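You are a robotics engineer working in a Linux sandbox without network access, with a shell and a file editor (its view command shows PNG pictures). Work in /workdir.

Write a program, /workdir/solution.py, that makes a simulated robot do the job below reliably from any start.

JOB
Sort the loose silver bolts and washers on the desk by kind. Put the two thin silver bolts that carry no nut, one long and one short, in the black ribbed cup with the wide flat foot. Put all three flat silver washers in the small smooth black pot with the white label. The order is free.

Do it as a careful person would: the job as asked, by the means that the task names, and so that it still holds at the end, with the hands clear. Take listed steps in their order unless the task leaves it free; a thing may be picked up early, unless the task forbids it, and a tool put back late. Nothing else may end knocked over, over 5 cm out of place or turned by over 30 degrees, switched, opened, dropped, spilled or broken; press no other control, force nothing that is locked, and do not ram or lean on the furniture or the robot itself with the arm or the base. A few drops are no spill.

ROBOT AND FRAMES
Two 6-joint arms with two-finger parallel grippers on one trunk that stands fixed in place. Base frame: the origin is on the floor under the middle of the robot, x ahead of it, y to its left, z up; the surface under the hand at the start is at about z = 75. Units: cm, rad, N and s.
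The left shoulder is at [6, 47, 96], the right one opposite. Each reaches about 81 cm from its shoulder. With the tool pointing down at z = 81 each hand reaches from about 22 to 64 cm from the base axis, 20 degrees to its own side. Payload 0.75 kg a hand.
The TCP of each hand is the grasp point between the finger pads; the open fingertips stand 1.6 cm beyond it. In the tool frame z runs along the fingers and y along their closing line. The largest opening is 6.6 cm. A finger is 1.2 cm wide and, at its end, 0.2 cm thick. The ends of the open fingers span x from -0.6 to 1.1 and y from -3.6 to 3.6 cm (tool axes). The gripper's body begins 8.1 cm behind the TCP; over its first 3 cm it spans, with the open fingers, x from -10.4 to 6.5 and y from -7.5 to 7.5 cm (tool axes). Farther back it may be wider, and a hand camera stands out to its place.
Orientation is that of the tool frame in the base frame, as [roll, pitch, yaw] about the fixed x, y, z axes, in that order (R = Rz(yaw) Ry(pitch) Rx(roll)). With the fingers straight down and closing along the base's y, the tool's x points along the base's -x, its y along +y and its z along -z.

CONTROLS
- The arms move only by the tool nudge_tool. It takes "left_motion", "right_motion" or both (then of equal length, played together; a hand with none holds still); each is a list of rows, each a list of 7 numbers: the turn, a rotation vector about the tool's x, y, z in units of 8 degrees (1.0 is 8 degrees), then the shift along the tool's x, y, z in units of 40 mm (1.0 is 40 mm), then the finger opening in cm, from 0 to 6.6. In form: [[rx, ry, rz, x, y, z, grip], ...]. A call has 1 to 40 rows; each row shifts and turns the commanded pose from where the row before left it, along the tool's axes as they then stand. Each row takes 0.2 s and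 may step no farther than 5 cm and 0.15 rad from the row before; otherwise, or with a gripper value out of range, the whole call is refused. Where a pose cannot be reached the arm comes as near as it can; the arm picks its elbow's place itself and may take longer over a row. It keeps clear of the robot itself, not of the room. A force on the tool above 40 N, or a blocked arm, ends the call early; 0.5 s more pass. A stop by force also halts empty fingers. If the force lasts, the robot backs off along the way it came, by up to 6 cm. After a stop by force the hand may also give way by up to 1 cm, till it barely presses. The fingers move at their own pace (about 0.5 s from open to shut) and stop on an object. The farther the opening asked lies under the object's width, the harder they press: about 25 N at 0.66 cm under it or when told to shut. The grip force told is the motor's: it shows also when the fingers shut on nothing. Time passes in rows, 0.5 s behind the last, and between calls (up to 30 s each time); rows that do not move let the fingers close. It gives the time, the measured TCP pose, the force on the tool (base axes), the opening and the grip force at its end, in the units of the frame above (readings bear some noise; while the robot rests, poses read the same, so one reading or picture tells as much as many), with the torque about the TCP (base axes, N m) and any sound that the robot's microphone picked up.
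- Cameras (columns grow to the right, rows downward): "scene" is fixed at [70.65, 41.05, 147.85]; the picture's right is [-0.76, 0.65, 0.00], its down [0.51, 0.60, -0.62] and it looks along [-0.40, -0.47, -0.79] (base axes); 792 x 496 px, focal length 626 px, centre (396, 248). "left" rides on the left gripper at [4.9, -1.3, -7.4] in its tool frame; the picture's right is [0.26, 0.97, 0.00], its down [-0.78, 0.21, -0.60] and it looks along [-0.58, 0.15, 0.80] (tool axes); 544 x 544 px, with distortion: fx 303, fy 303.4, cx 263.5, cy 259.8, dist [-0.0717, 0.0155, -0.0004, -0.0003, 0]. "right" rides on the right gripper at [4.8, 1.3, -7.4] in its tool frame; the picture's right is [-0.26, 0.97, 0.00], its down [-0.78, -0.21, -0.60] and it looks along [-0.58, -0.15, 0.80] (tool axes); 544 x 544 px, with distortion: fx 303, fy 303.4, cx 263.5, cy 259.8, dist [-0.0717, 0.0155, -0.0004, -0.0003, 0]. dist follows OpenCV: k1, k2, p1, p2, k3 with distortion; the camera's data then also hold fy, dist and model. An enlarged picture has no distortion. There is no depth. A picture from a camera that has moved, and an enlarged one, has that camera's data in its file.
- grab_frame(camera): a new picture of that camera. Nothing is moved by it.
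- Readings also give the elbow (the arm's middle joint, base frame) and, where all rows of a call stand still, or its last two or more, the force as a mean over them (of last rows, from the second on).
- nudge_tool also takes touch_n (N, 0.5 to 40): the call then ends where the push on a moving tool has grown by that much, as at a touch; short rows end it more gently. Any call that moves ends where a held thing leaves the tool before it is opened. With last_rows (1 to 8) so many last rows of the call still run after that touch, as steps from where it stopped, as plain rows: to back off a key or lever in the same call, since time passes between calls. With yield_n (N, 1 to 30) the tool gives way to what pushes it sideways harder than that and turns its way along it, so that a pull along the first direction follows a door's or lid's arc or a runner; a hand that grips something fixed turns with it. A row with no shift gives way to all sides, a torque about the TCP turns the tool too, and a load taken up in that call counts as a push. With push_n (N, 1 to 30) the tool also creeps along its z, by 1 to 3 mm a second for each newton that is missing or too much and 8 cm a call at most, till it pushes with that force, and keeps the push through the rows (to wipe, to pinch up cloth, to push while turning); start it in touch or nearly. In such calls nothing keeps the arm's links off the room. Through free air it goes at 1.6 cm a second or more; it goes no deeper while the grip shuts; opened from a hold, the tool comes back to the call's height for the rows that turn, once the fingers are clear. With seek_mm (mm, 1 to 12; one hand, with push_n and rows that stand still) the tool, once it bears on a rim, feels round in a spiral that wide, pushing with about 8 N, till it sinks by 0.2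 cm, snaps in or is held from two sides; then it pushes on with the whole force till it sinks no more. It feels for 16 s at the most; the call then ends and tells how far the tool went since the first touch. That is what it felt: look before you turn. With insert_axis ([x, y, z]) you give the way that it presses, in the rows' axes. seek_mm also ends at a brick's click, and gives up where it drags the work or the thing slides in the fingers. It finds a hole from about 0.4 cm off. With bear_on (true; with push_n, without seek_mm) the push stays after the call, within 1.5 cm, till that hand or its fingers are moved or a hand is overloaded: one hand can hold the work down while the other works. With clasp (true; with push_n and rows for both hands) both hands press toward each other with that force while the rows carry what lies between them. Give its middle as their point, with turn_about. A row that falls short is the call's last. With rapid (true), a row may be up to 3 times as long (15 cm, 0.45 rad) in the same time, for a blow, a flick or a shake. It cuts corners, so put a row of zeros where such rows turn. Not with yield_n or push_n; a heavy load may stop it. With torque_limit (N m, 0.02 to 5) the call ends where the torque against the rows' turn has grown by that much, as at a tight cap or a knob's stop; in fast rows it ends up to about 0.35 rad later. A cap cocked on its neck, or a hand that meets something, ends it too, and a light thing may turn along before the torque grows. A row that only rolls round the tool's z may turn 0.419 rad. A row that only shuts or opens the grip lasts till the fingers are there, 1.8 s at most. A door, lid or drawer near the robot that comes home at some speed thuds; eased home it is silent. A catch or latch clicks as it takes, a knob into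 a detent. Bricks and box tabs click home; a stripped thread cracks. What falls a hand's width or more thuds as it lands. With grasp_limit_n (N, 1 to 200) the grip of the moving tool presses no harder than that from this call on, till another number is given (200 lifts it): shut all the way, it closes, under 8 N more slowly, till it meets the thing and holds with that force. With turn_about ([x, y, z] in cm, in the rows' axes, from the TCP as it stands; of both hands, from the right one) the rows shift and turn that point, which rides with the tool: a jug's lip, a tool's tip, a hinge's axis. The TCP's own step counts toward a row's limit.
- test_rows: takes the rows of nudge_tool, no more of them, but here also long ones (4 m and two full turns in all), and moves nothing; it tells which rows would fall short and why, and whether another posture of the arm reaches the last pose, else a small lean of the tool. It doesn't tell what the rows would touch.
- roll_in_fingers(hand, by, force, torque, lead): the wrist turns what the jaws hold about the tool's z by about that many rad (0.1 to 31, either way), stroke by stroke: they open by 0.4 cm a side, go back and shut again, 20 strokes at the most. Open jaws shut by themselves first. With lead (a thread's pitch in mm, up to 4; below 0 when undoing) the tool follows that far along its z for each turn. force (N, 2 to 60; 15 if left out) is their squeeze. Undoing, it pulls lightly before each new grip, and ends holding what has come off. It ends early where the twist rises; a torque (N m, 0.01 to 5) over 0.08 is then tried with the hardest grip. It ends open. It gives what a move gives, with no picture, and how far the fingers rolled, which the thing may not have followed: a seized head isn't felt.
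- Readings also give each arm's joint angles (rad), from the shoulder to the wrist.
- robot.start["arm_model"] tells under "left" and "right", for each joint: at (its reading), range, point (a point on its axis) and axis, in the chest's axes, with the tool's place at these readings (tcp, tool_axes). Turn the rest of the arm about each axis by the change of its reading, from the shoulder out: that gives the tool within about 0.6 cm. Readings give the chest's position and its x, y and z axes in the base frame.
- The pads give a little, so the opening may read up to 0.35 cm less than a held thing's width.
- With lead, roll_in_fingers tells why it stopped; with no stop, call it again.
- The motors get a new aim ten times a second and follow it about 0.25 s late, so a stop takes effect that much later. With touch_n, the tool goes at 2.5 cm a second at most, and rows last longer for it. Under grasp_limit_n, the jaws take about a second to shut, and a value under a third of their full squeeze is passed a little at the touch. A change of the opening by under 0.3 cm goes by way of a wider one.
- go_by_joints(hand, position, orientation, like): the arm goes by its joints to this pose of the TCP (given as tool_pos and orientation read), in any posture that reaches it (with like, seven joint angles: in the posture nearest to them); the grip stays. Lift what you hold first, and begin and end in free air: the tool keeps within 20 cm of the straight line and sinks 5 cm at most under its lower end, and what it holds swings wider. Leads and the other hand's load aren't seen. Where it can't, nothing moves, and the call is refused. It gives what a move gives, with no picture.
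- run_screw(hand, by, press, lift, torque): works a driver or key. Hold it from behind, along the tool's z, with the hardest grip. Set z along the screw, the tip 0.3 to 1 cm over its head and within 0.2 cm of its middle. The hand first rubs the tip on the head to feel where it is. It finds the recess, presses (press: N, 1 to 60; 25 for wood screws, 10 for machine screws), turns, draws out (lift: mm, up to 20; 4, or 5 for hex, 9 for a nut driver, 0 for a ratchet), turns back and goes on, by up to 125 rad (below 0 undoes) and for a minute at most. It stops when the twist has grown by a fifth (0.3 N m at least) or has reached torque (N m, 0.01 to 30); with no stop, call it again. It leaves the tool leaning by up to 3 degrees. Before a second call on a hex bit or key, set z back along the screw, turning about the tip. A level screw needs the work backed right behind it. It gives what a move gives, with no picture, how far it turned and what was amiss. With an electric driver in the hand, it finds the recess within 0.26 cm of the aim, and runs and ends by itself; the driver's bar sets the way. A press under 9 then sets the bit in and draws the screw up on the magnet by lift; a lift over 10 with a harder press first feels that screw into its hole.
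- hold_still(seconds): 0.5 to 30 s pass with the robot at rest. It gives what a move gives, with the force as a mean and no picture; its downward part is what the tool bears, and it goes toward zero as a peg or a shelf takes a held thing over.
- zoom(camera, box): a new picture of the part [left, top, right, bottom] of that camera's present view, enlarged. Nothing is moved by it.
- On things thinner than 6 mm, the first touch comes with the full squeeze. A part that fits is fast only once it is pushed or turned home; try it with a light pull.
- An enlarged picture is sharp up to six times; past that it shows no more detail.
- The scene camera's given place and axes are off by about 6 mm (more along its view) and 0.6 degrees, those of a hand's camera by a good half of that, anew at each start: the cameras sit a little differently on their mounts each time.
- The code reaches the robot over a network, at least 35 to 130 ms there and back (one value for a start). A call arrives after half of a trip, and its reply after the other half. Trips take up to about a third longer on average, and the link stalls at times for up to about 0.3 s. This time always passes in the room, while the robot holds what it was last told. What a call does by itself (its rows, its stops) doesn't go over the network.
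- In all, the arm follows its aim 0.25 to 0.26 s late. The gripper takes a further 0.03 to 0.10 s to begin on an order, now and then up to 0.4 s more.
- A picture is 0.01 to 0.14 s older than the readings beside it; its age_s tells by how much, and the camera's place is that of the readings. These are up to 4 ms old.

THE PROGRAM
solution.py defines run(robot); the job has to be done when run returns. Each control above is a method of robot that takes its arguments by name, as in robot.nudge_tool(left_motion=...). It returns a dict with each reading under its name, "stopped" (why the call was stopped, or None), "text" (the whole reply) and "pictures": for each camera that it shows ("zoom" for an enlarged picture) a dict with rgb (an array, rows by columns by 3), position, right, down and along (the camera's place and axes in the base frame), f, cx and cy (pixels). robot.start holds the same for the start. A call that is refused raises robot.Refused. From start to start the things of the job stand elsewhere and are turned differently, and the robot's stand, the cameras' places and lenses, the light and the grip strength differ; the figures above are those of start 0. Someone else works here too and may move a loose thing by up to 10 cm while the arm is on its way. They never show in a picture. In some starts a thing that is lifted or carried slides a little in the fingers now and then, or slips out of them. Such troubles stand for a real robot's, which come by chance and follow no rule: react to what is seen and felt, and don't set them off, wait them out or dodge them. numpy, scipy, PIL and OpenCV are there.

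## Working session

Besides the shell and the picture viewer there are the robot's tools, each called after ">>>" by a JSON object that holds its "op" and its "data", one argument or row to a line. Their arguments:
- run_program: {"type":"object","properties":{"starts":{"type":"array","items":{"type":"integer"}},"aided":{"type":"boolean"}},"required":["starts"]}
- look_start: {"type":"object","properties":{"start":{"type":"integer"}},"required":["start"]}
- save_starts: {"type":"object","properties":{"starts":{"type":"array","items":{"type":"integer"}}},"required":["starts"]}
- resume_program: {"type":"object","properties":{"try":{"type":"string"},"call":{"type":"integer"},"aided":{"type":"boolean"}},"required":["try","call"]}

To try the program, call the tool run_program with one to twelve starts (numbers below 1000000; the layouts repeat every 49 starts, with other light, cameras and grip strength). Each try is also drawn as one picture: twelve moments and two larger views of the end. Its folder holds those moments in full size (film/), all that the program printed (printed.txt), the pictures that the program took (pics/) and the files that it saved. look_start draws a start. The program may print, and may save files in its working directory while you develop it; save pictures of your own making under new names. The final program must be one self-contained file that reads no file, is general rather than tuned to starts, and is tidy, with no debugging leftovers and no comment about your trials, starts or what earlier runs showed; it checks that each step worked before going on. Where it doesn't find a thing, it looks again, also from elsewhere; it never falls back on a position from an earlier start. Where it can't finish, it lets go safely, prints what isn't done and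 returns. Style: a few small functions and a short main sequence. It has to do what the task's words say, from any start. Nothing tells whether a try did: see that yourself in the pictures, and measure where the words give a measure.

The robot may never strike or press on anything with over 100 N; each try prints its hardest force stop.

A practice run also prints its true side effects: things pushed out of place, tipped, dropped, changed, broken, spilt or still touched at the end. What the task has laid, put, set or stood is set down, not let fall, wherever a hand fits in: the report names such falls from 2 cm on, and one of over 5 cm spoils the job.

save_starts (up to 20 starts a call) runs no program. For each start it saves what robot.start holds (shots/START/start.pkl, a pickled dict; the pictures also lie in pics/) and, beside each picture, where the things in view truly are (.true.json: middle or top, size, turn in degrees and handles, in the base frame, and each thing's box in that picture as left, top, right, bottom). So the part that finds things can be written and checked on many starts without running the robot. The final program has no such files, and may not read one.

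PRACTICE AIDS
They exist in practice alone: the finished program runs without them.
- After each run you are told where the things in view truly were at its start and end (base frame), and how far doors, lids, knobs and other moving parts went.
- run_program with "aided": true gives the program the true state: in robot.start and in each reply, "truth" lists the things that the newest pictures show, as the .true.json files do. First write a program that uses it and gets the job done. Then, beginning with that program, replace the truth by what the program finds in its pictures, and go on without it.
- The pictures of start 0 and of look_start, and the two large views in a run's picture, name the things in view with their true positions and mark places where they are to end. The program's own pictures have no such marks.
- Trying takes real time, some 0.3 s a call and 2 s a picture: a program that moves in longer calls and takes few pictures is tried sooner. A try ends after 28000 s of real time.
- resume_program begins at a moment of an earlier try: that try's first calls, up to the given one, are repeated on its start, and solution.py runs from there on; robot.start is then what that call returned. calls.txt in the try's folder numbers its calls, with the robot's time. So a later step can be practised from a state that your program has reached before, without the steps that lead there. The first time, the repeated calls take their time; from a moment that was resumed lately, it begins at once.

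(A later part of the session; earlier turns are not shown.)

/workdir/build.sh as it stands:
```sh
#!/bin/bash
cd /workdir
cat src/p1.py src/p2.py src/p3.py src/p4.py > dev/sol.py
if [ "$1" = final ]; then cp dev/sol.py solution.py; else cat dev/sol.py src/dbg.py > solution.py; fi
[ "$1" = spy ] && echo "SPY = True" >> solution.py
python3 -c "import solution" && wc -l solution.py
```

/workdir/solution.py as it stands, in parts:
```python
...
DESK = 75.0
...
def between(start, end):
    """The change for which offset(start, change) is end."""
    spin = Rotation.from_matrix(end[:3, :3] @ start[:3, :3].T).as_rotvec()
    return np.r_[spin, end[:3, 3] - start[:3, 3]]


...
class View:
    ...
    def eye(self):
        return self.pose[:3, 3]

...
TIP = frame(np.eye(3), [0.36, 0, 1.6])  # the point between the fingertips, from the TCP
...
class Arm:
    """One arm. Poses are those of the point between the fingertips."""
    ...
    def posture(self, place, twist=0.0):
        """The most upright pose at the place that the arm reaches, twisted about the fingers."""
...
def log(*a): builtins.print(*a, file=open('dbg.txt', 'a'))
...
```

>>> {"op": "run_program", "data": {
  "starts": [0,4,5,11],
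  "aided": true
}}

```text
start 0: the program ran to its end; ended at 648 s after 379 calls; force stops 0; side effects: none; picture: runs/008_start0/film.png
truly, at the start (base frame, cm): long six-millimetre bolt middle [48.3, 20.4, 75.4], turned -21.0 degrees; ribbed end cap middle [55.7, 18.9, 76.2], turned 1.0 degrees; short six-millimetre bolt middle [45.1, 8.9, 75.4], turned -104.0 degrees; eight-millimetre washer middle [45.1, 1.3, 75.1], turned 113.0 degrees; small black pot middle [54.8, -7.6, 76.7], turned -94.0 degrees; six-millimetre washer middle [44.4, -4.2, 75.1], turned 124.0 degrees; six-millimetre washer middle [48.1, -22.2, 75.1], turned 108.0 degrees; vented controller lid middle [60.9, 32.8, 78.4], turned -61.0 degrees; black controller box middle [61.6, 33.1, 76.6], turned -69.0 degrees; yellow bolt middle [56.5, -24.0, 76.8], turned -78.0 degrees; yellow nut middle [56.5, -24.0, 76.4], turned -78.0 degrees; big silver bolt middle [60.0, -30.0, 77.1], turned -78.0 degrees; big silver nut middle [60.0, -30.0, 76.5], turned -78.0 degrees; medium spanner middle [68.0, -17.0, 75.4], turned -28.0 degrees
truly, at the end (base frame, cm): long six-millimetre bolt middle [48.3, 20.4, 75.4], turned -21.0 degrees; ribbed end cap middle [55.7, 18.9, 76.2], turned 1.0 degrees; short six-millimetre bolt middle [45.1, 8.9, 75.4], turned -104.0 degrees; eight-millimetre washer middle [42.9, 2.1, 75.1], turned 114.0 degrees; small black pot middle [54.8, -7.6, 76.7], turned -94.0 degrees; six-millimetre washer middle [43.6, -5.8, 75.1], turned 122.0 degrees; six-millimetre washer middle [48.1, -22.2, 75.1], turned 108.0 degrees

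start 4: the program ran to its end; ended at 553 s after 324 calls; force stops 0; side effects: none; picture: runs/008_start4/film.png
truly, at the start (base frame, cm): long six-millimetre bolt middle [35.2, 27.3, 75.4], turned -157.0 degrees; ribbed end cap middle [57.1, 14.8, 76.2], turned -20.0 degrees; short six-millimetre bolt middle [27.6, 10.1, 75.4], turned 133.0 degrees; eight-millimetre washer middle [32.8, 4.1, 75.1], turned 57.0 degrees; small black pot middle [48.2, -17.6, 76.7], turned 153.0 degrees; six-millimetre washer middle [27.0, -11.8, 75.1], turned -15.0 degrees; six-millimetre washer middle [34.3, -19.3, 75.1], turned -154.0 degrees; vented controller lid middle [55.9, 32.8, 78.4], turned -61.0 degrees; black controller box middle [56.6, 33.1, 76.6], turned -69.0 degrees; yellow bolt middle [51.5, -24.0, 76.8], turned -78.0 degrees; yellow nut middle [51.5, -24.0, 76.4], turned -78.0 degrees; big silver bolt middle [55.0, -30.0, 77.1], turned -78.0 degrees; big silver nut middle [55.0, -30.0, 76.5], turned -78.0 degrees; medium spanner middle [63.0, -17.0, 75.4], turned -28.0 degrees
truly, at the end (base frame, cm): long six-millimetre bolt middle [35.2, 27.3, 75.4], turned -157.0 degrees; ribbed end cap middle [57.1, 14.8, 76.2], turned -20.0 degrees; short six-millimetre bolt middle [27.6, 10.1, 75.4], turned 133.0 degrees; eight-millimetre washer middle [32.0, 6.7, 75.1], turned 77.0 degrees; small black pot middle [48.2, -17.6, 76.7], turned 153.0 degrees; six-millimetre washer middle [27.0, -12.1, 75.1], turned -13.0 degrees; six-millimetre washer middle [34.3, -19.3, 75.1], turned -154.0 degrees; yellow bolt middle [51.5, -24.0, 76.8], turned -78.0 degrees; yellow nut middle [51.5, -24.0, 76.4], turned -78.0 degrees

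start 5: the program ran to its end; ended at 712 s after 410 calls; force stops 0; side effects: none; picture: runs/008_start5/film.png
truly, at the start (base frame, cm): long six-millimetre bolt middle [46.0, 23.5, 75.4], turned 21.0 degrees; ribbed end cap middle [55.5, 6.7, 76.2], turned 26.0 degrees; short six-millimetre bolt middle [27.8, 17.8, 75.4], turned 118.0 degrees; eight-millimetre washer middle [36.3, -2.6, 75.1], turned 126.0 degrees; small black pot middle [50.3, -11.3, 76.7], turned -173.0 degrees; six-millimetre washer middle [28.0, -10.5, 75.1], turned -62.0 degrees; six-millimetre washer middle [38.8, -18.7, 75.1], turned 55.0 degrees; yellow bolt middle [51.5, -29.0, 76.8], turned -78.0 degrees; yellow nut middle [51.5, -29.0, 76.4], turned -78.0 degrees; vented controller lid middle [55.9, 27.8, 78.4], turned -61.0 degrees; black controller box middle [56.6, 28.1, 76.6], turned -69.0 degrees; big silver bolt middle [55.0, -35.0, 77.1], turned -78.0 degrees; big silver nut middle [55.0, -35.0, 76.5], turned -78.0 degrees; medium spanner middle [63.0, -22.0, 75.4], turned -28.0 degrees
truly, at the end (base frame, cm): long six-millimetre bolt middle [46.0, 23.5, 75.4], turned 21.0 degrees; ribbed end cap middle [55.5, 6.7, 76.2], turned 26.0 degrees; short six-millimetre bolt middle [27.8, 17.8, 75.4], turned 118.0 degrees; eight-millimetre washer middle [33.8, -5.0, 75.1], turned 131.0 degrees; small black pot middle [50.3, -11.3, 76.7], turned -173.0 degrees; six-millimetre washer middle [26.6, -12.2, 75.1], turned -46.0 degrees; six-millimetre washer middle [38.8, -18.7, 75.1], turned 55.0 degrees

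start 11: the program ran to its end; ended at 623 s after 362 calls; force stops 0; side effects: none; picture: runs/008_start11/film.png
truly, at the start (base frame, cm): long six-millimetre bolt middle [45.3, 16.4, 75.4], turned 111.0 degrees; ribbed end cap middle [53.0, 1.8, 76.2], turned -131.0 degrees; short six-millimetre bolt middle [40.2, 4.2, 75.4], turned 97.0 degrees; eight-millimetre washer middle [35.5, -2.0, 75.1], turned -4.0 degrees; small black pot middle [58.3, -14.2, 76.7], turned -90.0 degrees; six-millimetre washer middle [29.5, -10.4, 75.1], turned -154.0 degrees; six-millimetre washer middle [43.5, -25.1, 75.1], turned -179.0 degrees; vented controller lid middle [55.9, 22.8, 78.4], turned -61.0 degrees; black controller box middle [56.6, 23.1, 76.6], turned -69.0 degrees; yellow bolt middle [51.5, -34.0, 76.8], turned -78.0 degrees; yellow nut middle [51.5, -34.0, 76.4], turned -78.0 degrees; big silver bolt middle [55.0, -40.0, 77.1], turned -78.0 degrees; big silver nut middle [55.0, -40.0, 76.5], turned -78.0 degrees; medium spanner middle [63.0, -27.0, 75.4], turned -28.0 degrees; short five-millimetre bolt middle [50.2, 44.1, 75.3], turned -50.0 degrees
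truly, at the end (base frame, cm): long six-millimetre bolt middle [45.3, 16.4, 75.4], turned 111.0 degrees; ribbed end cap middle [53.0, 1.8, 76.2], turned -131.0 degrees; short six-millimetre bolt middle [40.2, 4.2, 75.4], turned 97.0 degrees; eight-millimetre washer middle [33.9, -4.6, 75.1], turned -16.0 degrees; small black pot middle [58.3, -14.2, 76.7], turned -90.0 degrees; six-millimetre washer middle [29.5, -10.4, 75.1], turned -154.0 degrees; six-millimetre washer middle [42.9, -26.7, 75.1], turned 165.0 degrees
```

```bash
cd /workdir; ls runs; grep -h -E "GBJ|REFUSED|TROUBLE|Trace|Error" runs/008*/dbg.txt | cut -c1-500 | head; for s in 0 4 5 11; do grep -h TRIAL runs/008_start$s/dbg.txt | cut -c7-; echo; done
```

```text
002_start0
003_start1
003_start2
003_start9
004_start0
004_start12
004_start13
004_start14
004_start17
004_start3
004_start7
004_start8
005_start14
006_start0
007_start0
007_start2
008_start0
008_start11
008_start4
008_start5
GBJ [ -4. -14.  -0.   3.  10.   6.  -4.] [-4. -3. -0. -4.  3.  3. -3.] time_s: 50.1
GBJ [ -2. -10.   0.   3.   7.   3.  -4.] [-1. -1.  0. -2.  2.  1. -1.] time_s: 51.0
GBJ [ -2. -10.  -0.   3.   5.  10.   2.] [-4. -1. -0. -3.  1.  5. -0.] time_s: 42.5
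GBJ [ -2. -17.  -0.   6.   9.   3.  -1.] [ -1. -10.  -0.   1.  -0.  -1.   1.] time_s: 43.3
GBJ [-8. -5. -0. -7. 12. 15. -7.] [ -1.  -0.  -0. -12.   5.   3.  -0.] time_s: 41.3
GBJ [  3. -13.   0.   8.   2.   5.   4.] [-1. -4.  0.  1.  2.  1.  2.] time_s: 42.2
TROUBLE the right hand fell short
TROUBLE the right hand fell short
TROUBLE the right hand fell short
TROUBLE the right hand fell short
large washer left lean 18 sh 0.4 dp 0.45 mode 1 at [ 0.5  -0.03  0.37] fz 10.5  slide [ 0.19 -0.09  0.04] w 2.27 f 9.1 lifted 2.27
large washer left lean 18 sh 0.1 dp 0.45 mode 1 at [ 0.29 -0.03  0.28] fz 13.6  slide [ 0.21 -0.45  0.04] w 2.27 f 9.9 lifted 2.27
large washer left lean 9 sh 0.1 dp 0.75 mode 1 at [ 0.21 -0.02  0.32] fz 17.1  slide [0.25 0.12 0.06] w 2.27 f 9.5 lifted 2.27
large washer left lean 9 sh -0.2 dp 0.45 mode 0 at [-0.15 -0.05  0.28] fz 10.1  slide [ 0.17 -0.27 -0.07] w 2.27 f 12.2 lifted 2.27
large washer left lean 18 sh -0.2 dp 0.75 mode 1 at [ 0.17 -0.05  0.37] fz 9.3  slide [-0.04 -0.   -0.12] w 2.27 f 9.8 lifted 2.27
large washer left lean 6 sh 0.1 dp 0.45 mode 1 at [ 0.21 -0.16  0.19] fz 11.5  slide [ 0.01 -0.12 -0.01] w 2.27 f 9.2 lifted 2.27
large washer left lean 9 sh 0.4 dp 0.45 mode 1 at [0.4  0.07 0.26] fz 7.5  slide [ 0.37 -0.18  0.01] w 2.27 f 9.7 lifted 2.27
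large washer left lean 18 sh -0.2 dp 0.75 mode 1 at [0.07 0.   0.33] fz 15.6  slide [0.15 0.06 0.11] w 2.24 f 9.8 lifted 2.24
large washer left lean 18 sh 0.4 dp 0.45 mode 0 at [0.53 0.01 0.45] fz 11.6  slide [ 0.15 -0.38 -0.08] w 2.24 f 12.0 lifted 2.24
large washer left lean 18 sh 0.4 dp 0.45 mode 1 at [ 0.39 -0.09  0.26] fz 12.7  slide [ 0.29 -0.09 -0.01] w 2.27 f 9.0 lifted 2.27
large washer left lean 9 sh 0.4 dp 0.75 mode 0 at [ 0.47 -0.09  0.31] fz 14.5  slide [ 0.21 -0.2  -0.01] w 2.24 f 11.6 lifted 2.27
large washer left lean 9 sh 0.4 dp 0.75 mode 0 at [0.44 0.   0.38] fz 14.1  slide [ 0.18 -0.48 -0.04] w 2.24 f 11.7 lifted 2.24
large washer left lean 4 sh -0.2 dp 0.45 mode 0 at [-0.3  -0.18  0.34] fz 14.4  slide [ 0.41 -0.15 -0.  ] w 2.27 f 11.7 lifted 2.27
large washer left lean 4 sh 0.4 dp 0.75 mode 1 at [ 0.67 -0.04  0.24] fz 15.2  slide [ 0.25 -0.01  0.02] w 2.27 f 9.4 lifted 2.27
small washer right lean 18 sh 0.4 dp 0.45 mode 1 at [0.61 0.04 0.35] fz 13.1  slide [ 0.11 -0.2   0.  ] w 1.67 f 9.4 lifted 1.67
small washer right lean 4 sh 0.4 dp 0.75 mode 0 at [ 0.6  -0.22  0.38] fz 16.7  slide [0.24 0.03 0.04] w 1.67 f 11.4 lifted 1.67
small washer right lean 4 sh -0.2 dp 0.45 mode 0 at [-0.04 -0.06  0.24] fz 14.1  slide [ 0.18 -0.13  0.08] w 1.67 f 12.5 lifted 1.67
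small washer right lean 3 sh -0.2 dp 0.75 mode 0 at [-0.16  0.07  0.23] fz 17.1  slide [ 0.4  -0.21  0.07] w 1.67 f 11.6 lifted 1.67
small washer right lean 18 sh -0.2 dp 0.75 mode 0 at [ 0.15 -0.04  0.43] fz 11.5  slide [ 0.24 -0.11  0.01] w 1.67 f 12.3 lifted 1.67
small washer right lean 9 sh 0.4 dp 0.45 mode 1 at [0.58 0.04 0.33] fz 14.0  slide [ 0.3  -0.05  0.06] w 1.67 f 8.8 lifted 1.67
small washer right lean 9 sh -0.2 dp 0.75 mode 1 at [ 0.07 -0.08  0.35] fz 16.5  slide [-0.04 -0.06  0.  ] w 1.67 f 11.9 lifted 1.67
small washer right lean 1 sh 0.1 dp 0.75 mode 1 at [ 0.13 -0.04  0.27] fz 14.3  slide [0.19 0.12 0.06] w 1.67 f 11.4 lifted 1.67
small washer right lean 1 sh 0.4 dp 0.75 mode 0 at [ 0.39 -0.13  0.36] fz 15.7  slide [ 0.44  0.21 -0.07] w 1.67 f 12.4 lifted 1.67
small washer right lean 1 sh -0.2 dp 0.45 mode 0 at [-0.22 -0.15  0.34] fz 11.9  slide [ 0.09 -0.36 -0.05] w 1.67 f 12.1 lifted 1.67
small washer right lean 1 sh 0.1 dp 0.45 mode 1 at [ 0.09 -0.13  0.29] fz 11.6  slide [0.22 0.09 0.01] w 1.70 f 10.1 lifted 1.70
small washer right lean 0 sh 0.4 dp 0.45 mode 0 at [ 0.46 -0.19  0.3 ] fz 14.1  slide [ 0.11 -0.08 -0.11] w 1.67 f 12.1 lifted 1.67
small washer right lean 18 sh 0.1 dp 0.75 mode 0 at [0.31 0.01 0.34] fz 14.5  slide [ 0.14 -0.01 -0.01] w 1.67 f 11.8 lifted 1.67
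small washer right lean 0 sh 0.1 dp 0.45 mode 0 at [ 0.07 -0.07  0.29] fz 9.3  slide [ 0.3 -0.1  0. ] w 1.67 f 12.4 lifted 1.67

large washer left lean 18 sh 0.1 dp 0.75 mode 0 at [0.36 0.04 0.47] fz 11.2  slide [ 0.18  0.46 -0.04] w 2.25 f 9.9 lifted 2.25
large washer left lean 9 sh 0.4 dp 0.75 mode 1 at [0.44 0.13 0.3 ] fz 20.3  slide [ 0.3  -0.45 -0.05] w 2.25 f 10.3 lifted 2.25
large washer left lean 18 sh 0.4 dp 0.45 mode 1 at [0.64 0.02 0.42] fz 13.1  slide [ 0.16 -0.16 -0.05] w 2.25 f 10.8 lifted 2.25
large washer left lean 0 sh 0.4 dp 0.45 mode 0 at [ 0.27 -0.02  0.16] fz 15.7  slide [ 0.07  0.37 -0.05] w 2.25 f 10.3 lifted 2.25
large washer left lean 18 sh 0.4 dp 0.75 mode 1 at [0.8  0.03 0.4 ] fz 15.6  slide [-0.04 -0.29 -0.1 ] w 2.25 f 10.5 LOST
large washer left lean 18 sh 0.4 dp 0.45 mode 1 at [0.48 0.18 0.36] fz 17.0  slide [ 0.21 -0.28  0.02] w 2.25 f 11.0 lifted 2.25
large washer left lean 18 sh 0.4 dp 0.45 mode 1 at [0.54 0.09 0.41] fz 15.4  slide [ 0.15 -0.45 -0.04] w 2.25 f 10.8 lifted 2.25
large washer left lean 0 sh -0.2 dp 0.75 mode 1 at [-0.2   0.09  0.15] fz 17.7  slide [ 0.02 -0.2  -0.  ] w 2.27 f 11.0 lifted 2.27
large washer left lean 0 sh 0.1 dp 0.75 mode 1 at [0.16 0.11 0.22] fz 18.0  slide [ 0.43 -0.39  0.04] w 2.25 f 10.8 lifted 2.25
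large washer left lean 0 sh -0.2 dp 0.45 mode 0 at [-0.18  0.07  0.29] fz 15.1  slide [ 0.04 -0.34 -0.07] w 2.27 f 10.7 lifted 2.27
large washer left lean 0 sh -0.2 dp 0.45 mode 1 at [-0.29 -0.05  0.2 ] fz 15.2  slide [0.07 0.24 0.04] w 2.25 f 10.7 lifted 2.25
large washer left lean 9 sh 0.4 dp 0.45 mode 1 at [ 0.36 -0.06  0.31] fz 17.4  slide [0.53 0.18 0.09] w 2.25 f 9.8 lifted 2.25
large washer left lean 9 sh 0.1 dp 0.75 mode 1 at [ 0.28 -0.07  0.36] fz 23.5  slide [ 0.23 -0.18 -0.02] w 2.25 f 10.9 lifted 2.25
large washer left lean 18 sh 0.1 dp 0.75 mode 0 at [ 0.18 -0.    0.37] fz 23.3  slide [ 0.29 -0.17  0.03] w 2.25 f 10.1 lifted 2.25
small washer right lean 0 sh -0.2 dp 0.75 mode 1 at [-0.2   0.06  0.28] fz 20.6  slide [0.39 0.19 0.02] w 1.69 f 11.1 lifted 1.68
small washer right lean 18 sh -0.2 dp 0.75 mode 0 at [-0.33  0.23  0.59] fz 4.8  slide [0.1  0.   0.05] w 0.00 f 14.5 lifted 0.00

large washer right lean 18 sh 0.4 dp 0.45 mode 1 at [0.29 0.06 0.14] fz 17.8  slide [ 0.39 -0.01  0.03] w 2.27 f 9.6 lifted 2.24
large washer right lean 18 sh 0.1 dp 0.75 mode 0 at [0.32 0.04 0.12] fz 19.0  slide [ 0.04  0.34 -0.  ] w 2.27 f 10.3 lifted 2.27
large washer right lean 0 sh 0.4 dp 0.75 mode 1 at [ 0.57  0.01 -0.1 ] fz 15.0  slide [0.04 0.17 0.  ] w 2.27 f 9.8 lifted 2.27
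large washer right lean 0 sh -0.2 dp 0.45 mode 1 at [-0.19 -0.07 -0.03] fz 12.2  slide [0.2  0.35 0.05] w 2.27 f 9.4 lifted 2.27
large washer right lean 18 sh -0.2 dp 0.75 mode 1 at [0.07 0.02 0.19] fz 16.0  slide [ 0.36  0.04 -0.03] w 2.24 f 9.9 lifted 2.24
large washer right lean 18 sh -0.2 dp 0.45 mode 1 at [ 0.15 -0.12  0.24] fz 12.8  slide [ 0.2   0.24 -0.04] w 2.24 f 9.5 lifted 2.24
large washer right lean 18 sh 0.1 dp 0.45 mode 0 at [ 0.47 -0.01  0.21] fz 10.0  slide [-0.1   0.19 -0.03] w 2.27 f 9.9 lifted 2.24
large washer right lean 9 sh 0.1 dp 0.45 mode 1 at [ 0.44 -0.07  0.2 ] fz 15.3  slide [-0.    0.27 -0.1 ] w 2.27 f 10.0 lifted 2.27
large washer right lean 9 sh 0.1 dp 0.75 mode 0 at [ 0.37 -0.09  0.13] fz 17.2  slide [ 0.44 -0.02 -0.07] w 2.27 f 9.8 lifted 2.27
large washer right lean 9 sh 0.4 dp 0.75 mode 0 at [0.82 0.02 0.13] fz 17.1  slide [ 0.07 -0.03 -0.03] w 2.27 f 9.6 lifted 2.27
large washer right lean 0 sh 0.1 dp 0.45 mode 1 at [0.44 0.13 0.01] fz 11.0  slide [-0.05  0.   -0.05] w 2.27 f 10.0 lifted 2.27
large washer right lean 18 sh 0.4 dp 0.75 mode 1 at [0.8  0.01 0.09] fz 15.6  slide [ 0.12 -0.32  0.01] w 2.27 f 9.9 lifted 2.27
large washer right lean 9 sh 0.4 dp 0.75 mode 1 at [ 0.52 -0.06  0.04] fz 18.0  slide [0.47 0.16 0.01] w 2.27 f 9.9 lifted 2.27
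large washer right lean 9 sh 0.1 dp 0.45 mode 0 at [ 0.5  -0.18  0.07] fz 15.0  slide [-0.02  0.36 -0.  ] w 2.27 f 9.9 lifted 2.27
small washer right lean 18 sh -0.2 dp 0.75 mode 0 at [0.06 0.16 0.16] fz 24.5  slide [ 0.26 -0.34  0.05] w 1.18 f 10.7 lifted 0.00
small washer right lean 9 sh 0.1 dp 0.45 mode 0 at [0.12 0.07 0.12] fz 17.9  slide [ 0.17  0.09 -0.01] w 1.70 f 10.3 lifted 1.70
small washer right lean 9 sh -0.2 dp 0.75 mode 0 at [-0.08 -0.11  0.04] fz 24.0  slide [0.78 0.21 0.08] w 1.66 f 9.2 lifted 1.66
small washer right lean 18 sh 0.4 dp 0.75 mode 1 at [0.52 0.17 0.19] fz 25.0  slide [ 0.54 -0.01  0.01] w 1.66 f 10.9 lifted 1.66
small washer right lean 9 sh -0.2 dp 0.75 mode 1 at [-0.23  0.03  0.12] fz 27.3  slide [0.47 0.14 0.  ] w 1.66 f 9.8 lifted 1.66
small washer right lean 9 sh -0.2 dp 0.45 mode 1 at [-0.2  -0.02  0.06] fz 21.3  slide [0.5  0.09 0.05] w 1.66 f 10.5 lifted 1.66
small washer right lean 18 sh -0.2 dp 0.75 mode 1 at [ 0.1  -0.06  0.17] fz 25.2  slide [ 0.66 -0.02  0.05] w 1.66 f 10.0 lifted 1.66
small washer right lean 9 sh 0.4 dp 0.75 mode 1 at [0.53 0.09 0.04] fz 26.3  slide [ 0.86 -0.12  0.05] w 1.66 f 10.0 lifted 1.66
small washer right lean 9 sh 0.4 dp 0.75 mode 0 at [0.46 0.01 0.16] fz 25.8  slide [0.74 0.19 0.01] w 1.66 f 9.8 lifted 1.66
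small washer right lean 9 sh -0.2 dp 0.75 mode 0 at [-0.06  0.03  0.12] fz 24.2  slide [0.59 0.19 0.02] w 1.66 f 10.0 lifted 1.66
small washer right lean 18 sh 0.4 dp 0.45 mode 1 at [0.39 0.04 0.16] fz 19.7  slide [0.6  0.18 0.02] w 1.66 f 9.6 lifted 1.66
small washer right lean 18 sh 0.4 dp 0.75 mode 0 at [ 0.54 -0.    0.18] fz 28.6  slide [ 0.65  0.23 -0.01] w 1.66 f 9.2 lifted 1.66
small washer right lean 9 sh 0.4 dp 0.75 mode 1 at [ 0.5  -0.01  0.12] fz 23.4  slide [0.77 0.12 0.03] w 1.66 f 9.6 lifted 1.66
small washer right lean 9 sh -0.2 dp 0.45 mode 1 at [-0.11  0.03  0.08] fz 18.4  slide [0.44 0.06 0.03] w 1.66 f 9.7 lifted 1.66

large washer right lean 9 sh -0.2 dp 0.75 mode 1 at [-0.08  0.01  0.3 ] fz 20.1  slide [ 0.59 -0.23  0.04] w 2.26 f 9.7 lifted 2.26
large washer right lean 18 sh 0.4 dp 0.75 mode 0 at [ 0.56 -0.05  0.39] fz 17.2  slide [ 0.3   0.03 -0.01] w 2.26 f 9.6 lifted 2.26
large washer right lean 0 sh -0.2 dp 0.75 mode 1 at [-0.08 -0.08  0.27] fz 14.6  slide [ 0.04 -0.21 -0.  ] w 2.26 f 9.7 lifted 2.26
large washer right lean 0 sh 0.1 dp 0.45 mode 1 at [ 0.13 -0.07  0.18] fz 14.7  slide [ 0.07 -0.32 -0.06] w 2.26 f 9.5 lifted 2.26
large washer right lean 9 sh 0.1 dp 0.75 mode 0 at [0.4 0.1 0.3] fz 16.2  slide [-0.01 -0.47 -0.  ] w 2.26 f 9.8 lifted 2.26
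large washer right lean 0 sh -0.2 dp 0.45 mode 1 at [-0.03 -0.    0.23] fz 11.0  slide [-0.02 -0.53 -0.08] w 2.26 f 9.0 lifted 2.26
large washer right lean 9 sh 0.1 dp 0.75 mode 1 at [0.52 0.16 0.29] fz 14.8  slide [ 0.06 -0.27  0.01] w 2.26 f 9.9 lifted 2.26
large washer right lean 9 sh 0.4 dp 0.45 mode 0 at [0.42 0.01 0.35] fz 12.6  slide [ 0.22 -0.27 -0.02] w 2.26 f 10.0 lifted 2.26
large washer right lean 0 sh 0.1 dp 0.45 mode 1 at [ 0.12 -0.04  0.23] fz 14.8  slide [-0.05 -0.46 -0.11] w 2.26 f 9.7 lifted 2.26
large washer right lean 18 sh -0.2 dp 0.45 mode 0 at [-0.01 -0.12  0.28] fz 7.9  slide [-0.05  0.16  0.02] w 2.24 f 10.0 lifted 2.24
large washer right lean 0 sh 0.1 dp 0.45 mode 0 at [ 0.4  -0.06  0.27] fz 6.4  slide [-0.03 -0.45 -0.13] w 2.26 f 9.4 lifted 2.26
large washer right lean 18 sh 0.4 dp 0.75 mode 1 at [ 0.79 -0.11  0.37] fz 14.0  slide [-0.02  0.12 -0.07] w 2.26 f 10.1 lifted 2.26
large washer right lean 18 sh -0.2 dp 0.45 mode 0 at [ 0.09 -0.01  0.36] fz 9.7  slide [ 0.32 -0.21  0.1 ] w 2.26 f 9.9 lifted 2.26
large washer right lean 9 sh 0.1 dp 0.75 mode 0 at [ 0.3  -0.04  0.23] fz 16.7  slide [0.07 0.22 0.01] w 2.26 f 10.0 lifted 2.26
small washer right lean 9 sh 0.1 dp 0.75 mode 1 at [ 0.12 -0.14  0.28] fz 22.0  slide [ 0.4  -0.03  0.05] w 1.69 f 9.8 lifted 1.69
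small washer right lean 18 sh 0.1 dp 0.75 mode 0 at [ 0.58 -0.03  0.45] fz 15.7  slide [-0.07 -0.   -0.1 ] w 1.67 f 9.7 lifted 1.67
small washer right lean 18 sh 0.4 dp 0.45 mode 0 at [ 0.3  -0.04  0.44] fz 17.5  slide [ 0.31  0.19 -0.01] w 1.67 f 9.8 lifted 1.67
small washer right lean 9 sh -0.2 dp 0.75 mode 1 at [ 0.21 -0.02  0.26] fz 20.0  slide [0.08 0.05 0.01] w 1.69 f 9.6 lifted 1.69
small washer right lean 18 sh 0.1 dp 0.45 mode 0 at [ 0.46 -0.05  0.37] fz 14.3  slide [0.29 0.02 0.04] w 1.67 f 9.6 lifted 1.67
small washer right lean 18 sh -0.2 dp 0.75 mode 0 at [-0.09 -0.01  0.42] fz 23.5  slide [ 0.3  -0.44 -0.03] w 1.43 f 9.7 lifted 0.10
small washer right lean 0 sh 0.4 dp 0.75 mode 1 at [ 0.41 -0.11  0.22] fz 21.6  slide [ 0.07 -0.52 -0.03] w 1.69 f 10.1 lifted 1.67
small washer right lean 0 sh 0.4 dp 0.45 mode 0 at [ 0.42 -0.06  0.22] fz 17.8  slide [0.49 0.03 0.01] w 1.67 f 9.6 lifted 1.67
small washer right lean 0 sh 0.1 dp 0.75 mode 1 at [0.13 0.02 0.19] fz 23.4  slide [ 0.04 -0.62 -0.05] w 1.69 f 10.5 lifted 1.69
small washer right lean 0 sh 0.4 dp 0.45 mode 0 at [0.58 0.05 0.22] fz 15.5  slide [ 0.   -0.63 -0.  ] w 0.00 f 16.3 lifted 0.00
small washer right lean 9 sh -0.2 dp 0.45 mode 0 at [-0.19 -0.05  0.33] fz 19.5  slide [ 0.31 -0.24 -0.06] w 1.67 f 10.1 lifted 1.67
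small washer right lean 0 sh 0.1 dp 0.45 mode 0 at [0.19 0.04 0.2 ] fz 17.5  slide [-0.   -0.66 -0.  ] w 1.69 f 10.0 lifted 1.67
small washer right lean 0 sh 0.1 dp 0.45 mode 1 at [ 0.21 -0.08  0.26] fz 14.0  slide [ 0.07 -0.55 -0.04] w 1.69 f 9.9 lifted 1.67
small washer right lean 0 sh -0.2 dp 0.45 mode 0 at [-0.26 -0.03  0.19] fz 17.6  slide [ 0.11 -0.62 -0.05] w 1.69 f 9.9 lifted 1.69
```

```bash
cd /workdir; grep -A12 -m2 GBJ runs/008_start4/dbg.txt | cut -c1-250 | head -50; grep -n -m1 "small washer right lean 0" runs/008_start4/dbg.txt; n=$(grep -n -m1 "small washer right lean 0" runs/008_start4/dbg.txt | cut -d: -f1); sed -n "$((n-12)),$((n+45))p" runs/008_start4/dbg.txt | cut -c1-330
```

```text
GBJ [-8. -5. -0. -7. 12. 15. -7.] [ -1.  -0.  -0. -12.   5.   3.  -0.] time_s: 41.3
left_tool_pos: [16.86, 20.28, 103.99]
left_orientation: [-3.135, 0.009, 2.637]
left_wrist_force: [-5.0, 9.1, -6.5]
left_wrist_torque: [-0.41, -0.26, 0.04]
left_grip_width: 4.0
left_grip_force: 0.1
left_joint angles: [1.183, -0.237, 0.0, 1.895, 0.0, 1.473, 0.679]
left_elbow: [5.5, 48.19, 126.61]
right_tool_pos: [17.13, -20.11, 104.22]
right_orientation: [3.135, 0.017, -2.637]
right_wri
GBJ [  3. -13.   0.   8.   2.   5.   4.] [-1. -4.  0.  1.  2.  1.  2.] time_s: 42.2
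left_tool_pos: [16.87, 20.26, 103.98]
left_orientation: [-3.135, 0.009, 2.637]
left_wrist_force: [-3.6, 7.2, -5.3]
left_wrist_torque: [-0.21, -0.21, 0.01]
left_grip_width: 4.0
left_grip_force: 0.1
left_joint angles: [1.183, -0.236, 0.0, 1.894, 0.002, 1.473, 0.679]
left_elbow: [5.51, 48.11, 126.6]
right_tool_pos: [17.14, -20.14, 104.22]
right_orientation: [3.136, 0.018, -2.637]
right_w
  17 l goal [32.48  3.9  82.5 ] lean 18 err [-0.06  0.44 -0.95] [0.9 0.6 0.2] lag v0 ^-3 v-17 ^0 v-1 v0 F [-7.5, 9.9, 4.2] w 3.61
251:TRIAL small washer right lean 0 sh -0.2 dp 0.75 mode 1 at [-0.2   0.06  0.28] fz 20.6  slide [0.39 0.19 0.02] w 1.69 f 11.1 lifted 1.68
  201 r goal [ 26.51 -12.22  77.  ] lean 0 err [0.14 0.33 0.04] [0.2 0.4 0.1] lag ^7 ^3 v7 v-14 v-15 v8 F [-5.8, -11.3, 4.7] w 2.97
 LOOK 202 right q 0.76 A 163 0.76 bias [ 1.94  2.97 -6.93] [-0.73 -0.58  0.42] tip [ 26.7  -12.03  76.91]
  203 r goal [ 26.45 -12.15  75.7 ] lean 0 err [0.28 0.58 0.23] [ 0.5 -0.6  0.2] lag ^4 ^2 ^19 v-6 v-12 v3 F [4.0, 3.5, 4.9] w 2.97
  204 r goal [ 26.45 -12.15  75.7 ] lean 0 err [ 0.03  0.01 -0.16] [ 0.3  0.1 -0.5] lag v-2 v-30 ^13 ^0 v-5 v1 F [6.1, 13.8, -7.4] w 2.97
  205 r goal [ 26.45 -12.15  75.1 ] lean 0 err [-0.08 -0.01  0.18] [ 0.2  0.  -0.2] lag ^4 ^9 ^9 v-11 v-7 v1 F [-2.1, -6.6, 7.2] w 2.95
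  206 r goal [ 26.45 -12.15  74.95] lean 0 err [-0.1   0.    0.33] [ 0.1 -0.1  0.2] lag ^2 ^13 v-1 v-7 v-11 v3 F [-3.2, -7.2, 11.5] w 2.95
  207 r goal [ 26.45 -12.15  74.8 ] lean 0 err [-0.07 -0.01  0.48] [ 0.1 -0.2  0.6] lag v-5 ^17 v-1 v-6 v-14 v9 F [-7.8, -9.8, 14.2] w 3.0
  208 r goal [ 26.45 -12.15  74.65] lean 0 err [-0.05  0.03  0.63] [ 0.1 -0.2  0.7] lag v-5 ^20 v-1 v-6 v-16 ^11 F [-6.0, -6.0, 17.9] w 3.0
  209 r goal [ 26.45 -12.15  74.5 ] lean 0 err [-0.05  0.03  0.78] [ 0.1 -0.2  0.7] lag v-5 ^24 v-1 v-6 v-19 ^12 F [-5.8, -7.9, 20.6] w 3.0
 GRIP 210 1.4 w 1.69 f 11.1 tip [ 26.43 -11.69  75.3 ]
  211 r goal [ 26.45 -12.15  76.5 ] lean 0 err [-0.15 -0.25 -0.16] [-0.5  0.5  0. ] lag v-2 v-32 v0 ^-2 ^0 v5 F [-1.2, 0.1, -10.4] w 1.68
  212 r goal [ 26.45 -12.15  75.1 ] lean 0 err [ 0.06 -0.16  0.16] [-0.2  0.1  0.2] lag v0 ^7 v1 v-7 v-14 ^9 F [-5.6, -9.4, 6.2] w 1.68
TRIAL small washer right lean 0 sh -0.2 dp 0.75 mode 1 at [-0.2   0.06  0.28] fz 20.6  slide [0.39 0.19 0.02] w 1.69 f 11.1 lifted 1.68
 GRIP 213 3.0 w 2.97 f 0.1 tip [ 26.86 -12.42  75.22]
  214 r goal [ 26.45 -12.15  77.16] lean 18 err [-0.11 -0.09  0.05] [ 0.1  0.1 -0.2] lag v-3 v-25 ^8 ^-3 v-6 v2 F [5.8, 13.0, -9.2] w 2.98
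 LOOK 215 right q 0.76 A 140 0.76 0.75 bias [ 1.99  3.21 -7.21] [-0.17 -0.98  0.4 ] tip [ 26.9  -12.64  77.19]
  216 r goal [ 26.61 -12.41  75.86] lean 18 err [-0.05 -0.    0.32] [0.1 0.1 0.3] lag ^6 ^13 ^8 v-28 v-13 ^28 F [0.8, -0.5, 7.2] w 2.98
  217 r goal [ 26.61 -12.41  75.86] lean 18 err [-0.09 -0.    0.25] [0.1 0.1 0.4] lag ^6 ^18 ^6 v-41 v-17 ^44 F [1.5, 0.4, 4.7] w 2.98
  218 r goal [ 26.61 -12.41  75.86] lean 18 err [-0.16  0.04  0.25] [0.1 0.1 0.5] lag ^4 ^24 ^5 v-47 v-22 ^53 F [2.4, 2.8, 2.1] w 2.98
  219 r goal [ 26.61 -12.41  75.86] lean 18 err [-0.27 -0.    0.2 ] [-0.   0.1  0.7] lag ^1 ^29 ^2 v-47 v-26 ^53 F [1.8, 3.0, 3.6] w 2.98
  220 r goal [ 26.61 -12.41  75.86] lean 18 err [-0.21 -0.05  0.19] [0.  0.2 1.3] lag v-2 ^35 v-1 v-70 v-30 ^90 F [-3.3, -6.5, 4.3] w 2.98
  221 r goal [ 26.61 -12.41  75.86] lean 18 err [-0.08 -0.07  0.07] [0.1 0.1 0.9] lag v0 ^37 v-4 v-61 v-28 ^76 F [-5.0, -7.1, 4.9] w 2.98
TEXT time_s: 384.5
left_tool_pos: [17.25, 20.21, 104.44]
left_orientation: [-3.128, 0.03, 2.642]
left_wrist_force: [0.4, -3.3, 0.1]
left_wrist_torque: [0.08, -0.01, -0.01]
left_grip_width: 3.56
left_grip_force: 0.1
left_joint angles: [1.178, -0.244, 0.0, 1.887, -0.007, 1.468, 0.679]
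left_elbow: [5.4, 48.39, 126.5]
right_tool_pos: [26.39, -11.57, 76.9]
right_orientation: [-3.075, 0.321, -1.932]
right_wrist_force: [-3.8, -7.9, 6.6]
right_wrist_torque: [-0.27, 0.12, -0.01]
right_grip_width: 2.98
right_grip_force: 0.1
right_joint angles: [1.056, 0.429, 0.0, 2.126, -0.068, 0.262, -0.08]
right_elbow: [14.79, -31.43, 120.81]
right hand out of reach, approached as far as the arm can: row 4 (row 4: the arm would meet the robot's body; short by 0.3 cm and 0.0 rad)
right joints allow a turn about the tool's z of: [2.269, 0.0]
chest position: [0.01, 0.01, 96.0]
chest axes: [[1.0, 0.0, 0.0], [0.0, 1.0, 0.
  222 r goal [ 26.61 -12.41  75.26] lean 18 err [-0.16 -0.05  0.4 ] [-0.   0.2  1.6] lag ^6 ^49 v-4 v-83 v-42 ^110 F [-3.8, -7.9, 6.6] w 2.98
  223 r goal [ 26.61 -12.41  75.11] lean 18 err [-0.34 -0.11  0.5 ] [-0.2  0.6  2.2] lag ^6 ^53 v-4 v-109 v-53 ^144 F [-3.2, -8.5, 3.7] w 2.98
  224 r goal [ 26.61 -12.41  74.96] lean 18 err [-0.22  0.02  0.71] [0.2 0.3 2.2] lag ^8 ^58 v-5 v-117 v-49 ^153 F [-1.2, -4.8, 6.0] w 2.98
  225 r goal [ 26.61 -12.41  74.81] lean 18 err [-0.27  0.    0.78] [0.2 0.5 2.8] lag ^10 ^60 v-5 v-141 v-53 ^186 F [-1.6, -2.5, 4.8] w 2.98
 GRIP 226 0 w 0.0 f 14.5 tip [ 26.39 -12.32  75.64]
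  227 r goal [ 26.61 -12.41  76.66] lean 18 err [-0.22 -0.12  1.42] [-0.4  0.5  2.3] lag ^8 v16 v2 v-96 ^-52 ^134 F [-0.5, -1.3, -10.8] w 0.0
TEXT time_s: 394.9
left_tool_pos: [17.24, 20.22, 104.46]
left_orientation: [-3.126, 0.03, 2.642]
left_wrist_force: [1.6, -2.5, -0.2]
left_wrist_torque: [0.08, 0.0, -0.03]
left_grip_width: 3.56
left_grip_force: 0.0
left_joint angles: [1.178, -0.246, 0.0, 1.887, -0.007, 1.468, 0.679]
left_elbow: [5.4, 48.39, 126.5]
```

```bash
cd /workdir; cat > src/exp2.py <<'E'

def _run(robot):
    import re
    arm = Arm(robot, 'right', None)
    for tw in (-100, -60, -30, 0, 30, 60, 100):
        log('twist', tw)
        for x in range(18, 36, 3):
            ys = list(range(-34, 12, 3))
            tools = [arm.reading @ np.linalg.inv(TIP)] + [arm.posture(np.array([x, y, DESK]), np.radians(tw)) @ np.linalg.inv(TIP) for y in ys[::-1]]
            steps = [between(np.eye(4), np.linalg.inv(b) @ a) for b, a in zip(tools, tools[1:])]
            rows = [np.r_[np.degrees(s[:3]) / 8, s[3:] / 4, 3.6].tolist() for s in steps]
            r = robot.test_rows(right_motion=rows)
            log('  x', x, {k: v for k, v in r.items() if k not in ('pictures', 'truth')})
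E
./build.sh; cat src/exp2.py >> solution.py
```

```text
967 solution.py
```

>>> {"op": "run_program", "data": {
  "starts": [4],
  "aided": true
}}

```text
start 4: the program ran to its end; ended at 5 s after 42 calls; force stops 0; side effects: none; picture: runs/009_start4/film.png
truly, at the start (base frame, cm): long six-millimetre bolt middle [35.2, 27.3, 75.4], turned -157.0 degrees; ribbed end cap middle [57.1, 14.8, 76.2], turned -20.0 degrees; short six-millimetre bolt middle [27.6, 10.1, 75.4], turned 133.0 degrees; eight-millimetre washer middle [32.8, 4.1, 75.1], turned 57.0 degrees; small black pot middle [48.2, -17.6, 76.7], turned 153.0 degrees; six-millimetre washer middle [27.0, -11.8, 75.1], turned -15.0 degrees; six-millimetre washer middle [34.3, -19.3, 75.1], turned -154.0 degrees; vented controller lid middle [55.9, 32.8, 78.4], turned -61.0 degrees; black controller box middle [56.6, 33.1, 76.6], turned -69.0 degrees; yellow bolt middle [51.5, -24.0, 76.8], turned -78.0 degrees; yellow nut middle [51.5, -24.0, 76.4], turned -78.0 degrees; big silver bolt middle [55.0, -30.0, 77.1], turned -78.0 degrees; big silver nut middle [55.0, -30.0, 76.5], turned -78.0 degrees; medium spanner middle [63.0, -17.0, 75.4], turned -28.0 degrees
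truly, at the end (base frame, cm): long six-millimetre bolt middle [35.2, 27.3, 75.4], turned -157.0 degrees; ribbed end cap middle [57.1, 14.8, 76.2], turned -20.0 degrees; short six-millimetre bolt middle [27.6, 10.1, 75.4], turned 133.0 degrees; eight-millimetre washer middle [32.8, 4.1, 75.1], turned 57.0 degrees; small black pot middle [48.2, -17.6, 76.7], turned 153.0 degrees; six-millimetre washer middle [27.0, -11.8, 75.1], turned -15.0 degrees; six-millimetre washer middle [34.3, -19.3, 75.1], turned -154.0 degrees; vented controller lid middle [55.9, 32.8, 78.4], turned -61.0 degrees; black controller box middle [56.6, 33.1, 76.6], turned -69.0 degrees; yellow bolt middle [51.5, -24.0, 76.8], turned -78.0 degrees; yellow nut middle [51.5, -24.0, 76.4], turned -78.0 degrees; big silver bolt middle [55.0, -30.0, 77.1], turned -78.0 degrees; big silver nut middle [55.0, -30.0, 76.5], turned -78.0 degrees; medium spanner middle [63.0, -17.0, 75.4], turned -28.0 degrees
```

```bash
cd /workdir; cut -c1-420 runs/009_start4/dbg.txt
```

```text
twist -100
  x 18 {'stopped': None, 'text': "right hand would fall short: row 1, 2, 3, 4, 5, 6, 7, 8, 9, 10, 11, 12, 13, 14, 15, 16 (row 1: the arm would meet the robot's body; short by 6.3 cm and 0.07 rad; no clear posture reaches the last pose from here)", 'right hand would fall short': "row 1, 2, 3, 4, 5, 6, 7, 8, 9, 10, 11, 12, 13, 14, 15, 16 (row 1: the arm would meet the robot's body; short by 6.3 cm and 0.07 rad; no clea
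  x 21 {'stopped': None, 'text': "right hand would fall short: row 1, 2, 3, 4, 5, 6, 7, 8, 9, 10, 11, 12, 13, 14, 15, 16 (row 1: the arm would meet the robot's body; short by 3.4 cm and 0.052 rad; no clear posture reaches the last pose from here)", 'right hand would fall short': "row 1, 2, 3, 4, 5, 6, 7, 8, 9, 10, 11, 12, 13, 14, 15, 16 (row 1: the arm would meet the robot's body; short by 3.4 cm and 0.052 rad; no cl
  x 24 {'stopped': None, 'text': 'every row is in reach', 'every row is in reach': ''}
  x 27 {'stopped': None, 'text': 'every row is in reach', 'every row is in reach': ''}
  x 30 {'stopped': None, 'text': 'every row is in reach', 'every row is in reach': ''}
  x 33 {'stopped': None, 'text': 'every row is in reach', 'every row is in reach': ''}
twist -60
  x 18 {'stopped': None, 'text': "right hand would fall short: row 1, 2, 3, 4, 5, 6, 7, 8, 9, 10, 11, 12, 13, 14, 15, 16 (row 1: the arm would meet the robot's body; short by 5.3 cm and 0.052 rad; no clear posture reaches the last pose from here)", 'right hand would fall short': "row 1, 2, 3, 4, 5, 6, 7, 8, 9, 10, 11, 12, 13, 14, 15, 16 (row 1: the arm would meet the robot's body; short by 5.3 cm and 0.052 rad; no cl
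  x 21 {'stopped': None, 'text': "right hand would fall short: row 1, 2, 3, 4, 5, 6, 7, 8, 9, 10, 11, 12, 15, 16 (row 1: the arm would meet the robot's body; short by 1.4 cm and 0.017 rad; no clear posture reaches the last pose from here; it does with the tool turned by [-0.122, 0.227, 0.0] rad about the base axes)", 'right hand would fall short': "row 1, 2, 3, 4, 5, 6, 7, 8, 9, 10, 11, 12, 15, 16 (row 1: the arm wou
  x 24 {'stopped': None, 'text': 'every row is in reach', 'every row is in reach': ''}
  x 27 {'stopped': None, 'text': 'every row is in reach', 'every row is in reach': ''}
  x 30 {'stopped': None, 'text': 'every row is in reach', 'every row is in reach': ''}
  x 33 {'stopped': None, 'text': 'every row is in reach', 'every row is in reach': ''}
twist -30
  x 18 {'stopped': None, 'text': "right hand would fall short: row 1, 2, 3, 4, 5, 6, 7, 8, 9, 10, 11, 12, 13, 14, 15, 16 (row 1: the arm would meet the robot's body; short by 7.8 cm and 0.175 rad; no clear posture reaches the last pose from here)", 'right hand would fall short': "row 1, 2, 3, 4, 5, 6, 7, 8, 9, 10, 11, 12, 13, 14, 15, 16 (row 1: the arm would meet the robot's body; short by 7.8 cm and 0.175 rad; no cl
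  x 21 {'stopped': None, 'text': "right hand would fall short: row 1, 2, 3, 4, 5, 6, 7, 8, 9, 10, 11, 12, 13, 14, 15, 16 (row 1: the arm would meet the robot's body; short by 4.0 cm and 0.087 rad; no clear posture reaches the last pose from here; it does with the tool turned by [-0.209, 0.14, 0.0] rad about the base axes)", 'right hand would fall short': "row 1, 2, 3, 4, 5, 6, 7, 8, 9, 10, 11, 12, 13, 14, 15, 16 (row
  x 24 {'stopped': None, 'text': 'every row is in reach', 'every row is in reach': ''}
  x 27 {'stopped': None, 'text': 'every row is in reach', 'every row is in reach': ''}
  x 30 {'stopped': None, 'text': 'every row is in reach', 'every row is in reach': ''}
  x 33 {'stopped': None, 'text': 'every row is in reach', 'every row is in reach': ''}
twist 0
  x 18 {'stopped': None, 'text': "right hand would fall short: row 1, 2, 3, 4, 5, 6, 7, 8, 9, 10, 11, 12, 13, 14, 15, 16 (row 1: the arm would meet the robot's body; short by 9.1 cm and 0.349 rad; no clear posture reaches the last pose from here)", 'right hand would fall short': "row 1, 2, 3, 4, 5, 6, 7, 8, 9, 10, 11, 12, 13, 14, 15, 16 (row 1: the arm would meet the robot's body; short by 9.1 cm and 0.349 rad; no cl
  x 21 {'stopped': None, 'text': "right hand would fall short: row 1, 2, 3, 4, 5, 6, 7, 8, 9, 10, 11, 12, 13, 14, 15, 16 (row 1: the arm would meet the robot's body; short by 5.7 cm and 0.209 rad; no clear posture reaches the last pose from here; it does with the tool turned by [0.035, 0.524, 0.017] rad about the base axes)", 'right hand would fall short': "row 1, 2, 3, 4, 5, 6, 7, 8, 9, 10, 11, 12, 13, 14, 15, 16 (r
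  x 24 {'stopped': None, 'text': "right hand would fall short: row 1, 2, 3, 4, 5, 6, 7, 8, 9, 10, 11, 12, 13, 14, 15, 16 (row 1: the arm would meet the robot's body; short by 1.7 cm and 0.07 rad; another posture of the arm reaches the last pose)", 'right hand would fall short': "row 1, 2, 3, 4, 5, 6, 7, 8, 9, 10, 11, 12, 13, 14, 15, 16 (row 1: the arm would meet the robot's body; short by 1.7 cm and 0.07 rad; another
  x 27 {'stopped': None, 'text': 'every row is in reach', 'every row is in reach': ''}
  x 30 {'stopped': None, 'text': 'every row is in reach', 'every row is in reach': ''}
  x 33 {'stopped': None, 'text': 'every row is in reach', 'every row is in reach': ''}
twist 30
  x 18 {'stopped': None, 'text': "right hand would fall short: row 1, 2, 3, 4, 5, 6, 7, 8, 9, 10, 11, 12, 13, 14, 15, 16 (row 1: the arm would meet the robot's body; short by 9.7 cm and 0.489 rad; no clear posture reaches the last pose from here)", 'right hand would fall short': "row 1, 2, 3, 4, 5, 6, 7, 8, 9, 10, 11, 12, 13, 14, 15, 16 (row 1: the arm would meet the robot's body; short by 9.7 cm and 0.489 rad; no cl
  x 21 {'stopped': None, 'text': "right hand would fall short: row 1, 2, 3, 4, 5, 6, 7, 8, 9, 10, 11, 12, 13, 14, 15, 16 (row 1: the arm would meet the robot's body; short by 6.3 cm and 0.314 rad; no clear posture reaches the last pose from here)", 'right hand would fall short': "row 1, 2, 3, 4, 5, 6, 7, 8, 9, 10, 11, 12, 13, 14, 15, 16 (row 1: the arm would meet the robot's body; short by 6.3 cm and 0.314 rad; no cl
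  x 24 {'stopped': None, 'text': "right hand would fall short: row 1, 2 (row 1: the arm would meet the robot's body; short by 1.2 cm and 0.07 rad; another posture of the arm reaches the last pose)", 'right hand would fall short': "row 1, 2 (row 1: the arm would meet the robot's body; short by 1.2 cm and 0.07 rad; another posture of the arm reaches the last pose)"}
  x 27 {'stopped': None, 'text': 'every row is in reach', 'every row is in reach': ''}
  x 30 {'stopped': None, 'text': 'every row is in reach', 'every row is in reach': ''}
  x 33 {'stopped': None, 'text': 'every row is in reach', 'every row is in reach': ''}
twist 60
  x 18 {'stopped': None, 'text': "right hand would fall short: row 1, 2, 3, 4, 5, 6, 7, 8, 9, 10, 11, 12, 13, 14, 15, 16 (row 1: the arm would meet the robot's body; short by 9.7 cm and 0.628 rad; no clear posture reaches the last pose from here)", 'right hand would fall short': "row 1, 2, 3, 4, 5, 6, 7, 8, 9, 10, 11, 12, 13, 14, 15, 16 (row 1: the arm would meet the robot's body; short by 9.7 cm and 0.628 rad; no cl
  x 21 {'stopped': None, 'text': "right hand would fall short: row 1, 2, 3, 4, 5, 6, 7, 8, 9, 10, 11, 12, 13, 14, 15, 16 (row 1: the arm would meet the robot's body; short by 6.3 cm and 0.419 rad; no clear posture reaches the last pose from here)", 'right hand would fall short': "row 1, 2, 3, 4, 5, 6, 7, 8, 9, 10, 11, 12, 13, 14, 15, 16 (row 1: the arm would meet the robot's body; short by 6.3 cm and 0.419 rad; no cl
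  x 24 {'stopped': None, 'text': "right hand would fall short: row 1, 2, 3, 4, 5, 6, 7, 8, 9, 10, 11, 12, 13, 14, 15, 16 (row 1: the arm would meet the robot's body; short by 2.3 cm and 0.157 rad; another posture of the arm reaches the last pose)", 'right hand would fall short': "row 1, 2, 3, 4, 5, 6, 7, 8, 9, 10, 11, 12, 13, 14, 15, 16 (row 1: the arm would meet the robot's body; short by 2.3 cm and 0.157 rad; anoth
  x 27 {'stopped': None, 'text': 'every row is in reach', 'every row is in reach': ''}
  x 30 {'stopped': None, 'text': 'every row is in reach', 'every row is in reach': ''}
  x 33 {'stopped': None, 'text': 'every row is in reach', 'every row is in reach': ''}
twist 100
  x 18 {'stopped': None, 'text': "right hand would fall short: row 1, 2, 3, 4, 5, 6, 7, 8, 9, 10, 11, 12, 13, 14, 15, 16 (row 1: the arm would meet the robot's body; short by 8.8 cm and 0.733 rad; no clear posture reaches the last pose from here)", 'right hand would fall short': "row 1, 2, 3, 4, 5, 6, 7, 8, 9, 10, 11, 12, 13, 14, 15, 16 (row 1: the arm would meet the robot's body; short by 8.8 cm and 0.733 rad; no cl
  x 21 {'stopped': None, 'text': "right hand would fall short: row 1, 2, 3, 4, 5, 6, 7, 8, 9, 10, 11, 12, 13, 14, 15, 16 (row 1: the arm would meet the robot's body; short by 4.9 cm and 0.419 rad; no clear posture reaches the last pose from here; it does with the tool turned by [-0.052, 0.524, 0.0] rad about the base axes)", 'right hand would fall short': "row 1, 2, 3, 4, 5, 6, 7, 8, 9, 10, 11, 12, 13, 14, 15, 16 (ro
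  x 24 {'stopped': None, 'text': 'every row is in reach', 'every row is in reach': ''}
  x 27 {'stopped': None, 'text': 'every row is in reach', 'every row is in reach': ''}
  x 30 {'stopped': None, 'text': 'every row is in reach', 'every row is in reach': ''}
  x 33 {'stopped': None, 'text': 'every row is in reach', 'every row is in reach': ''}
CPU 0.45820940600000004
```

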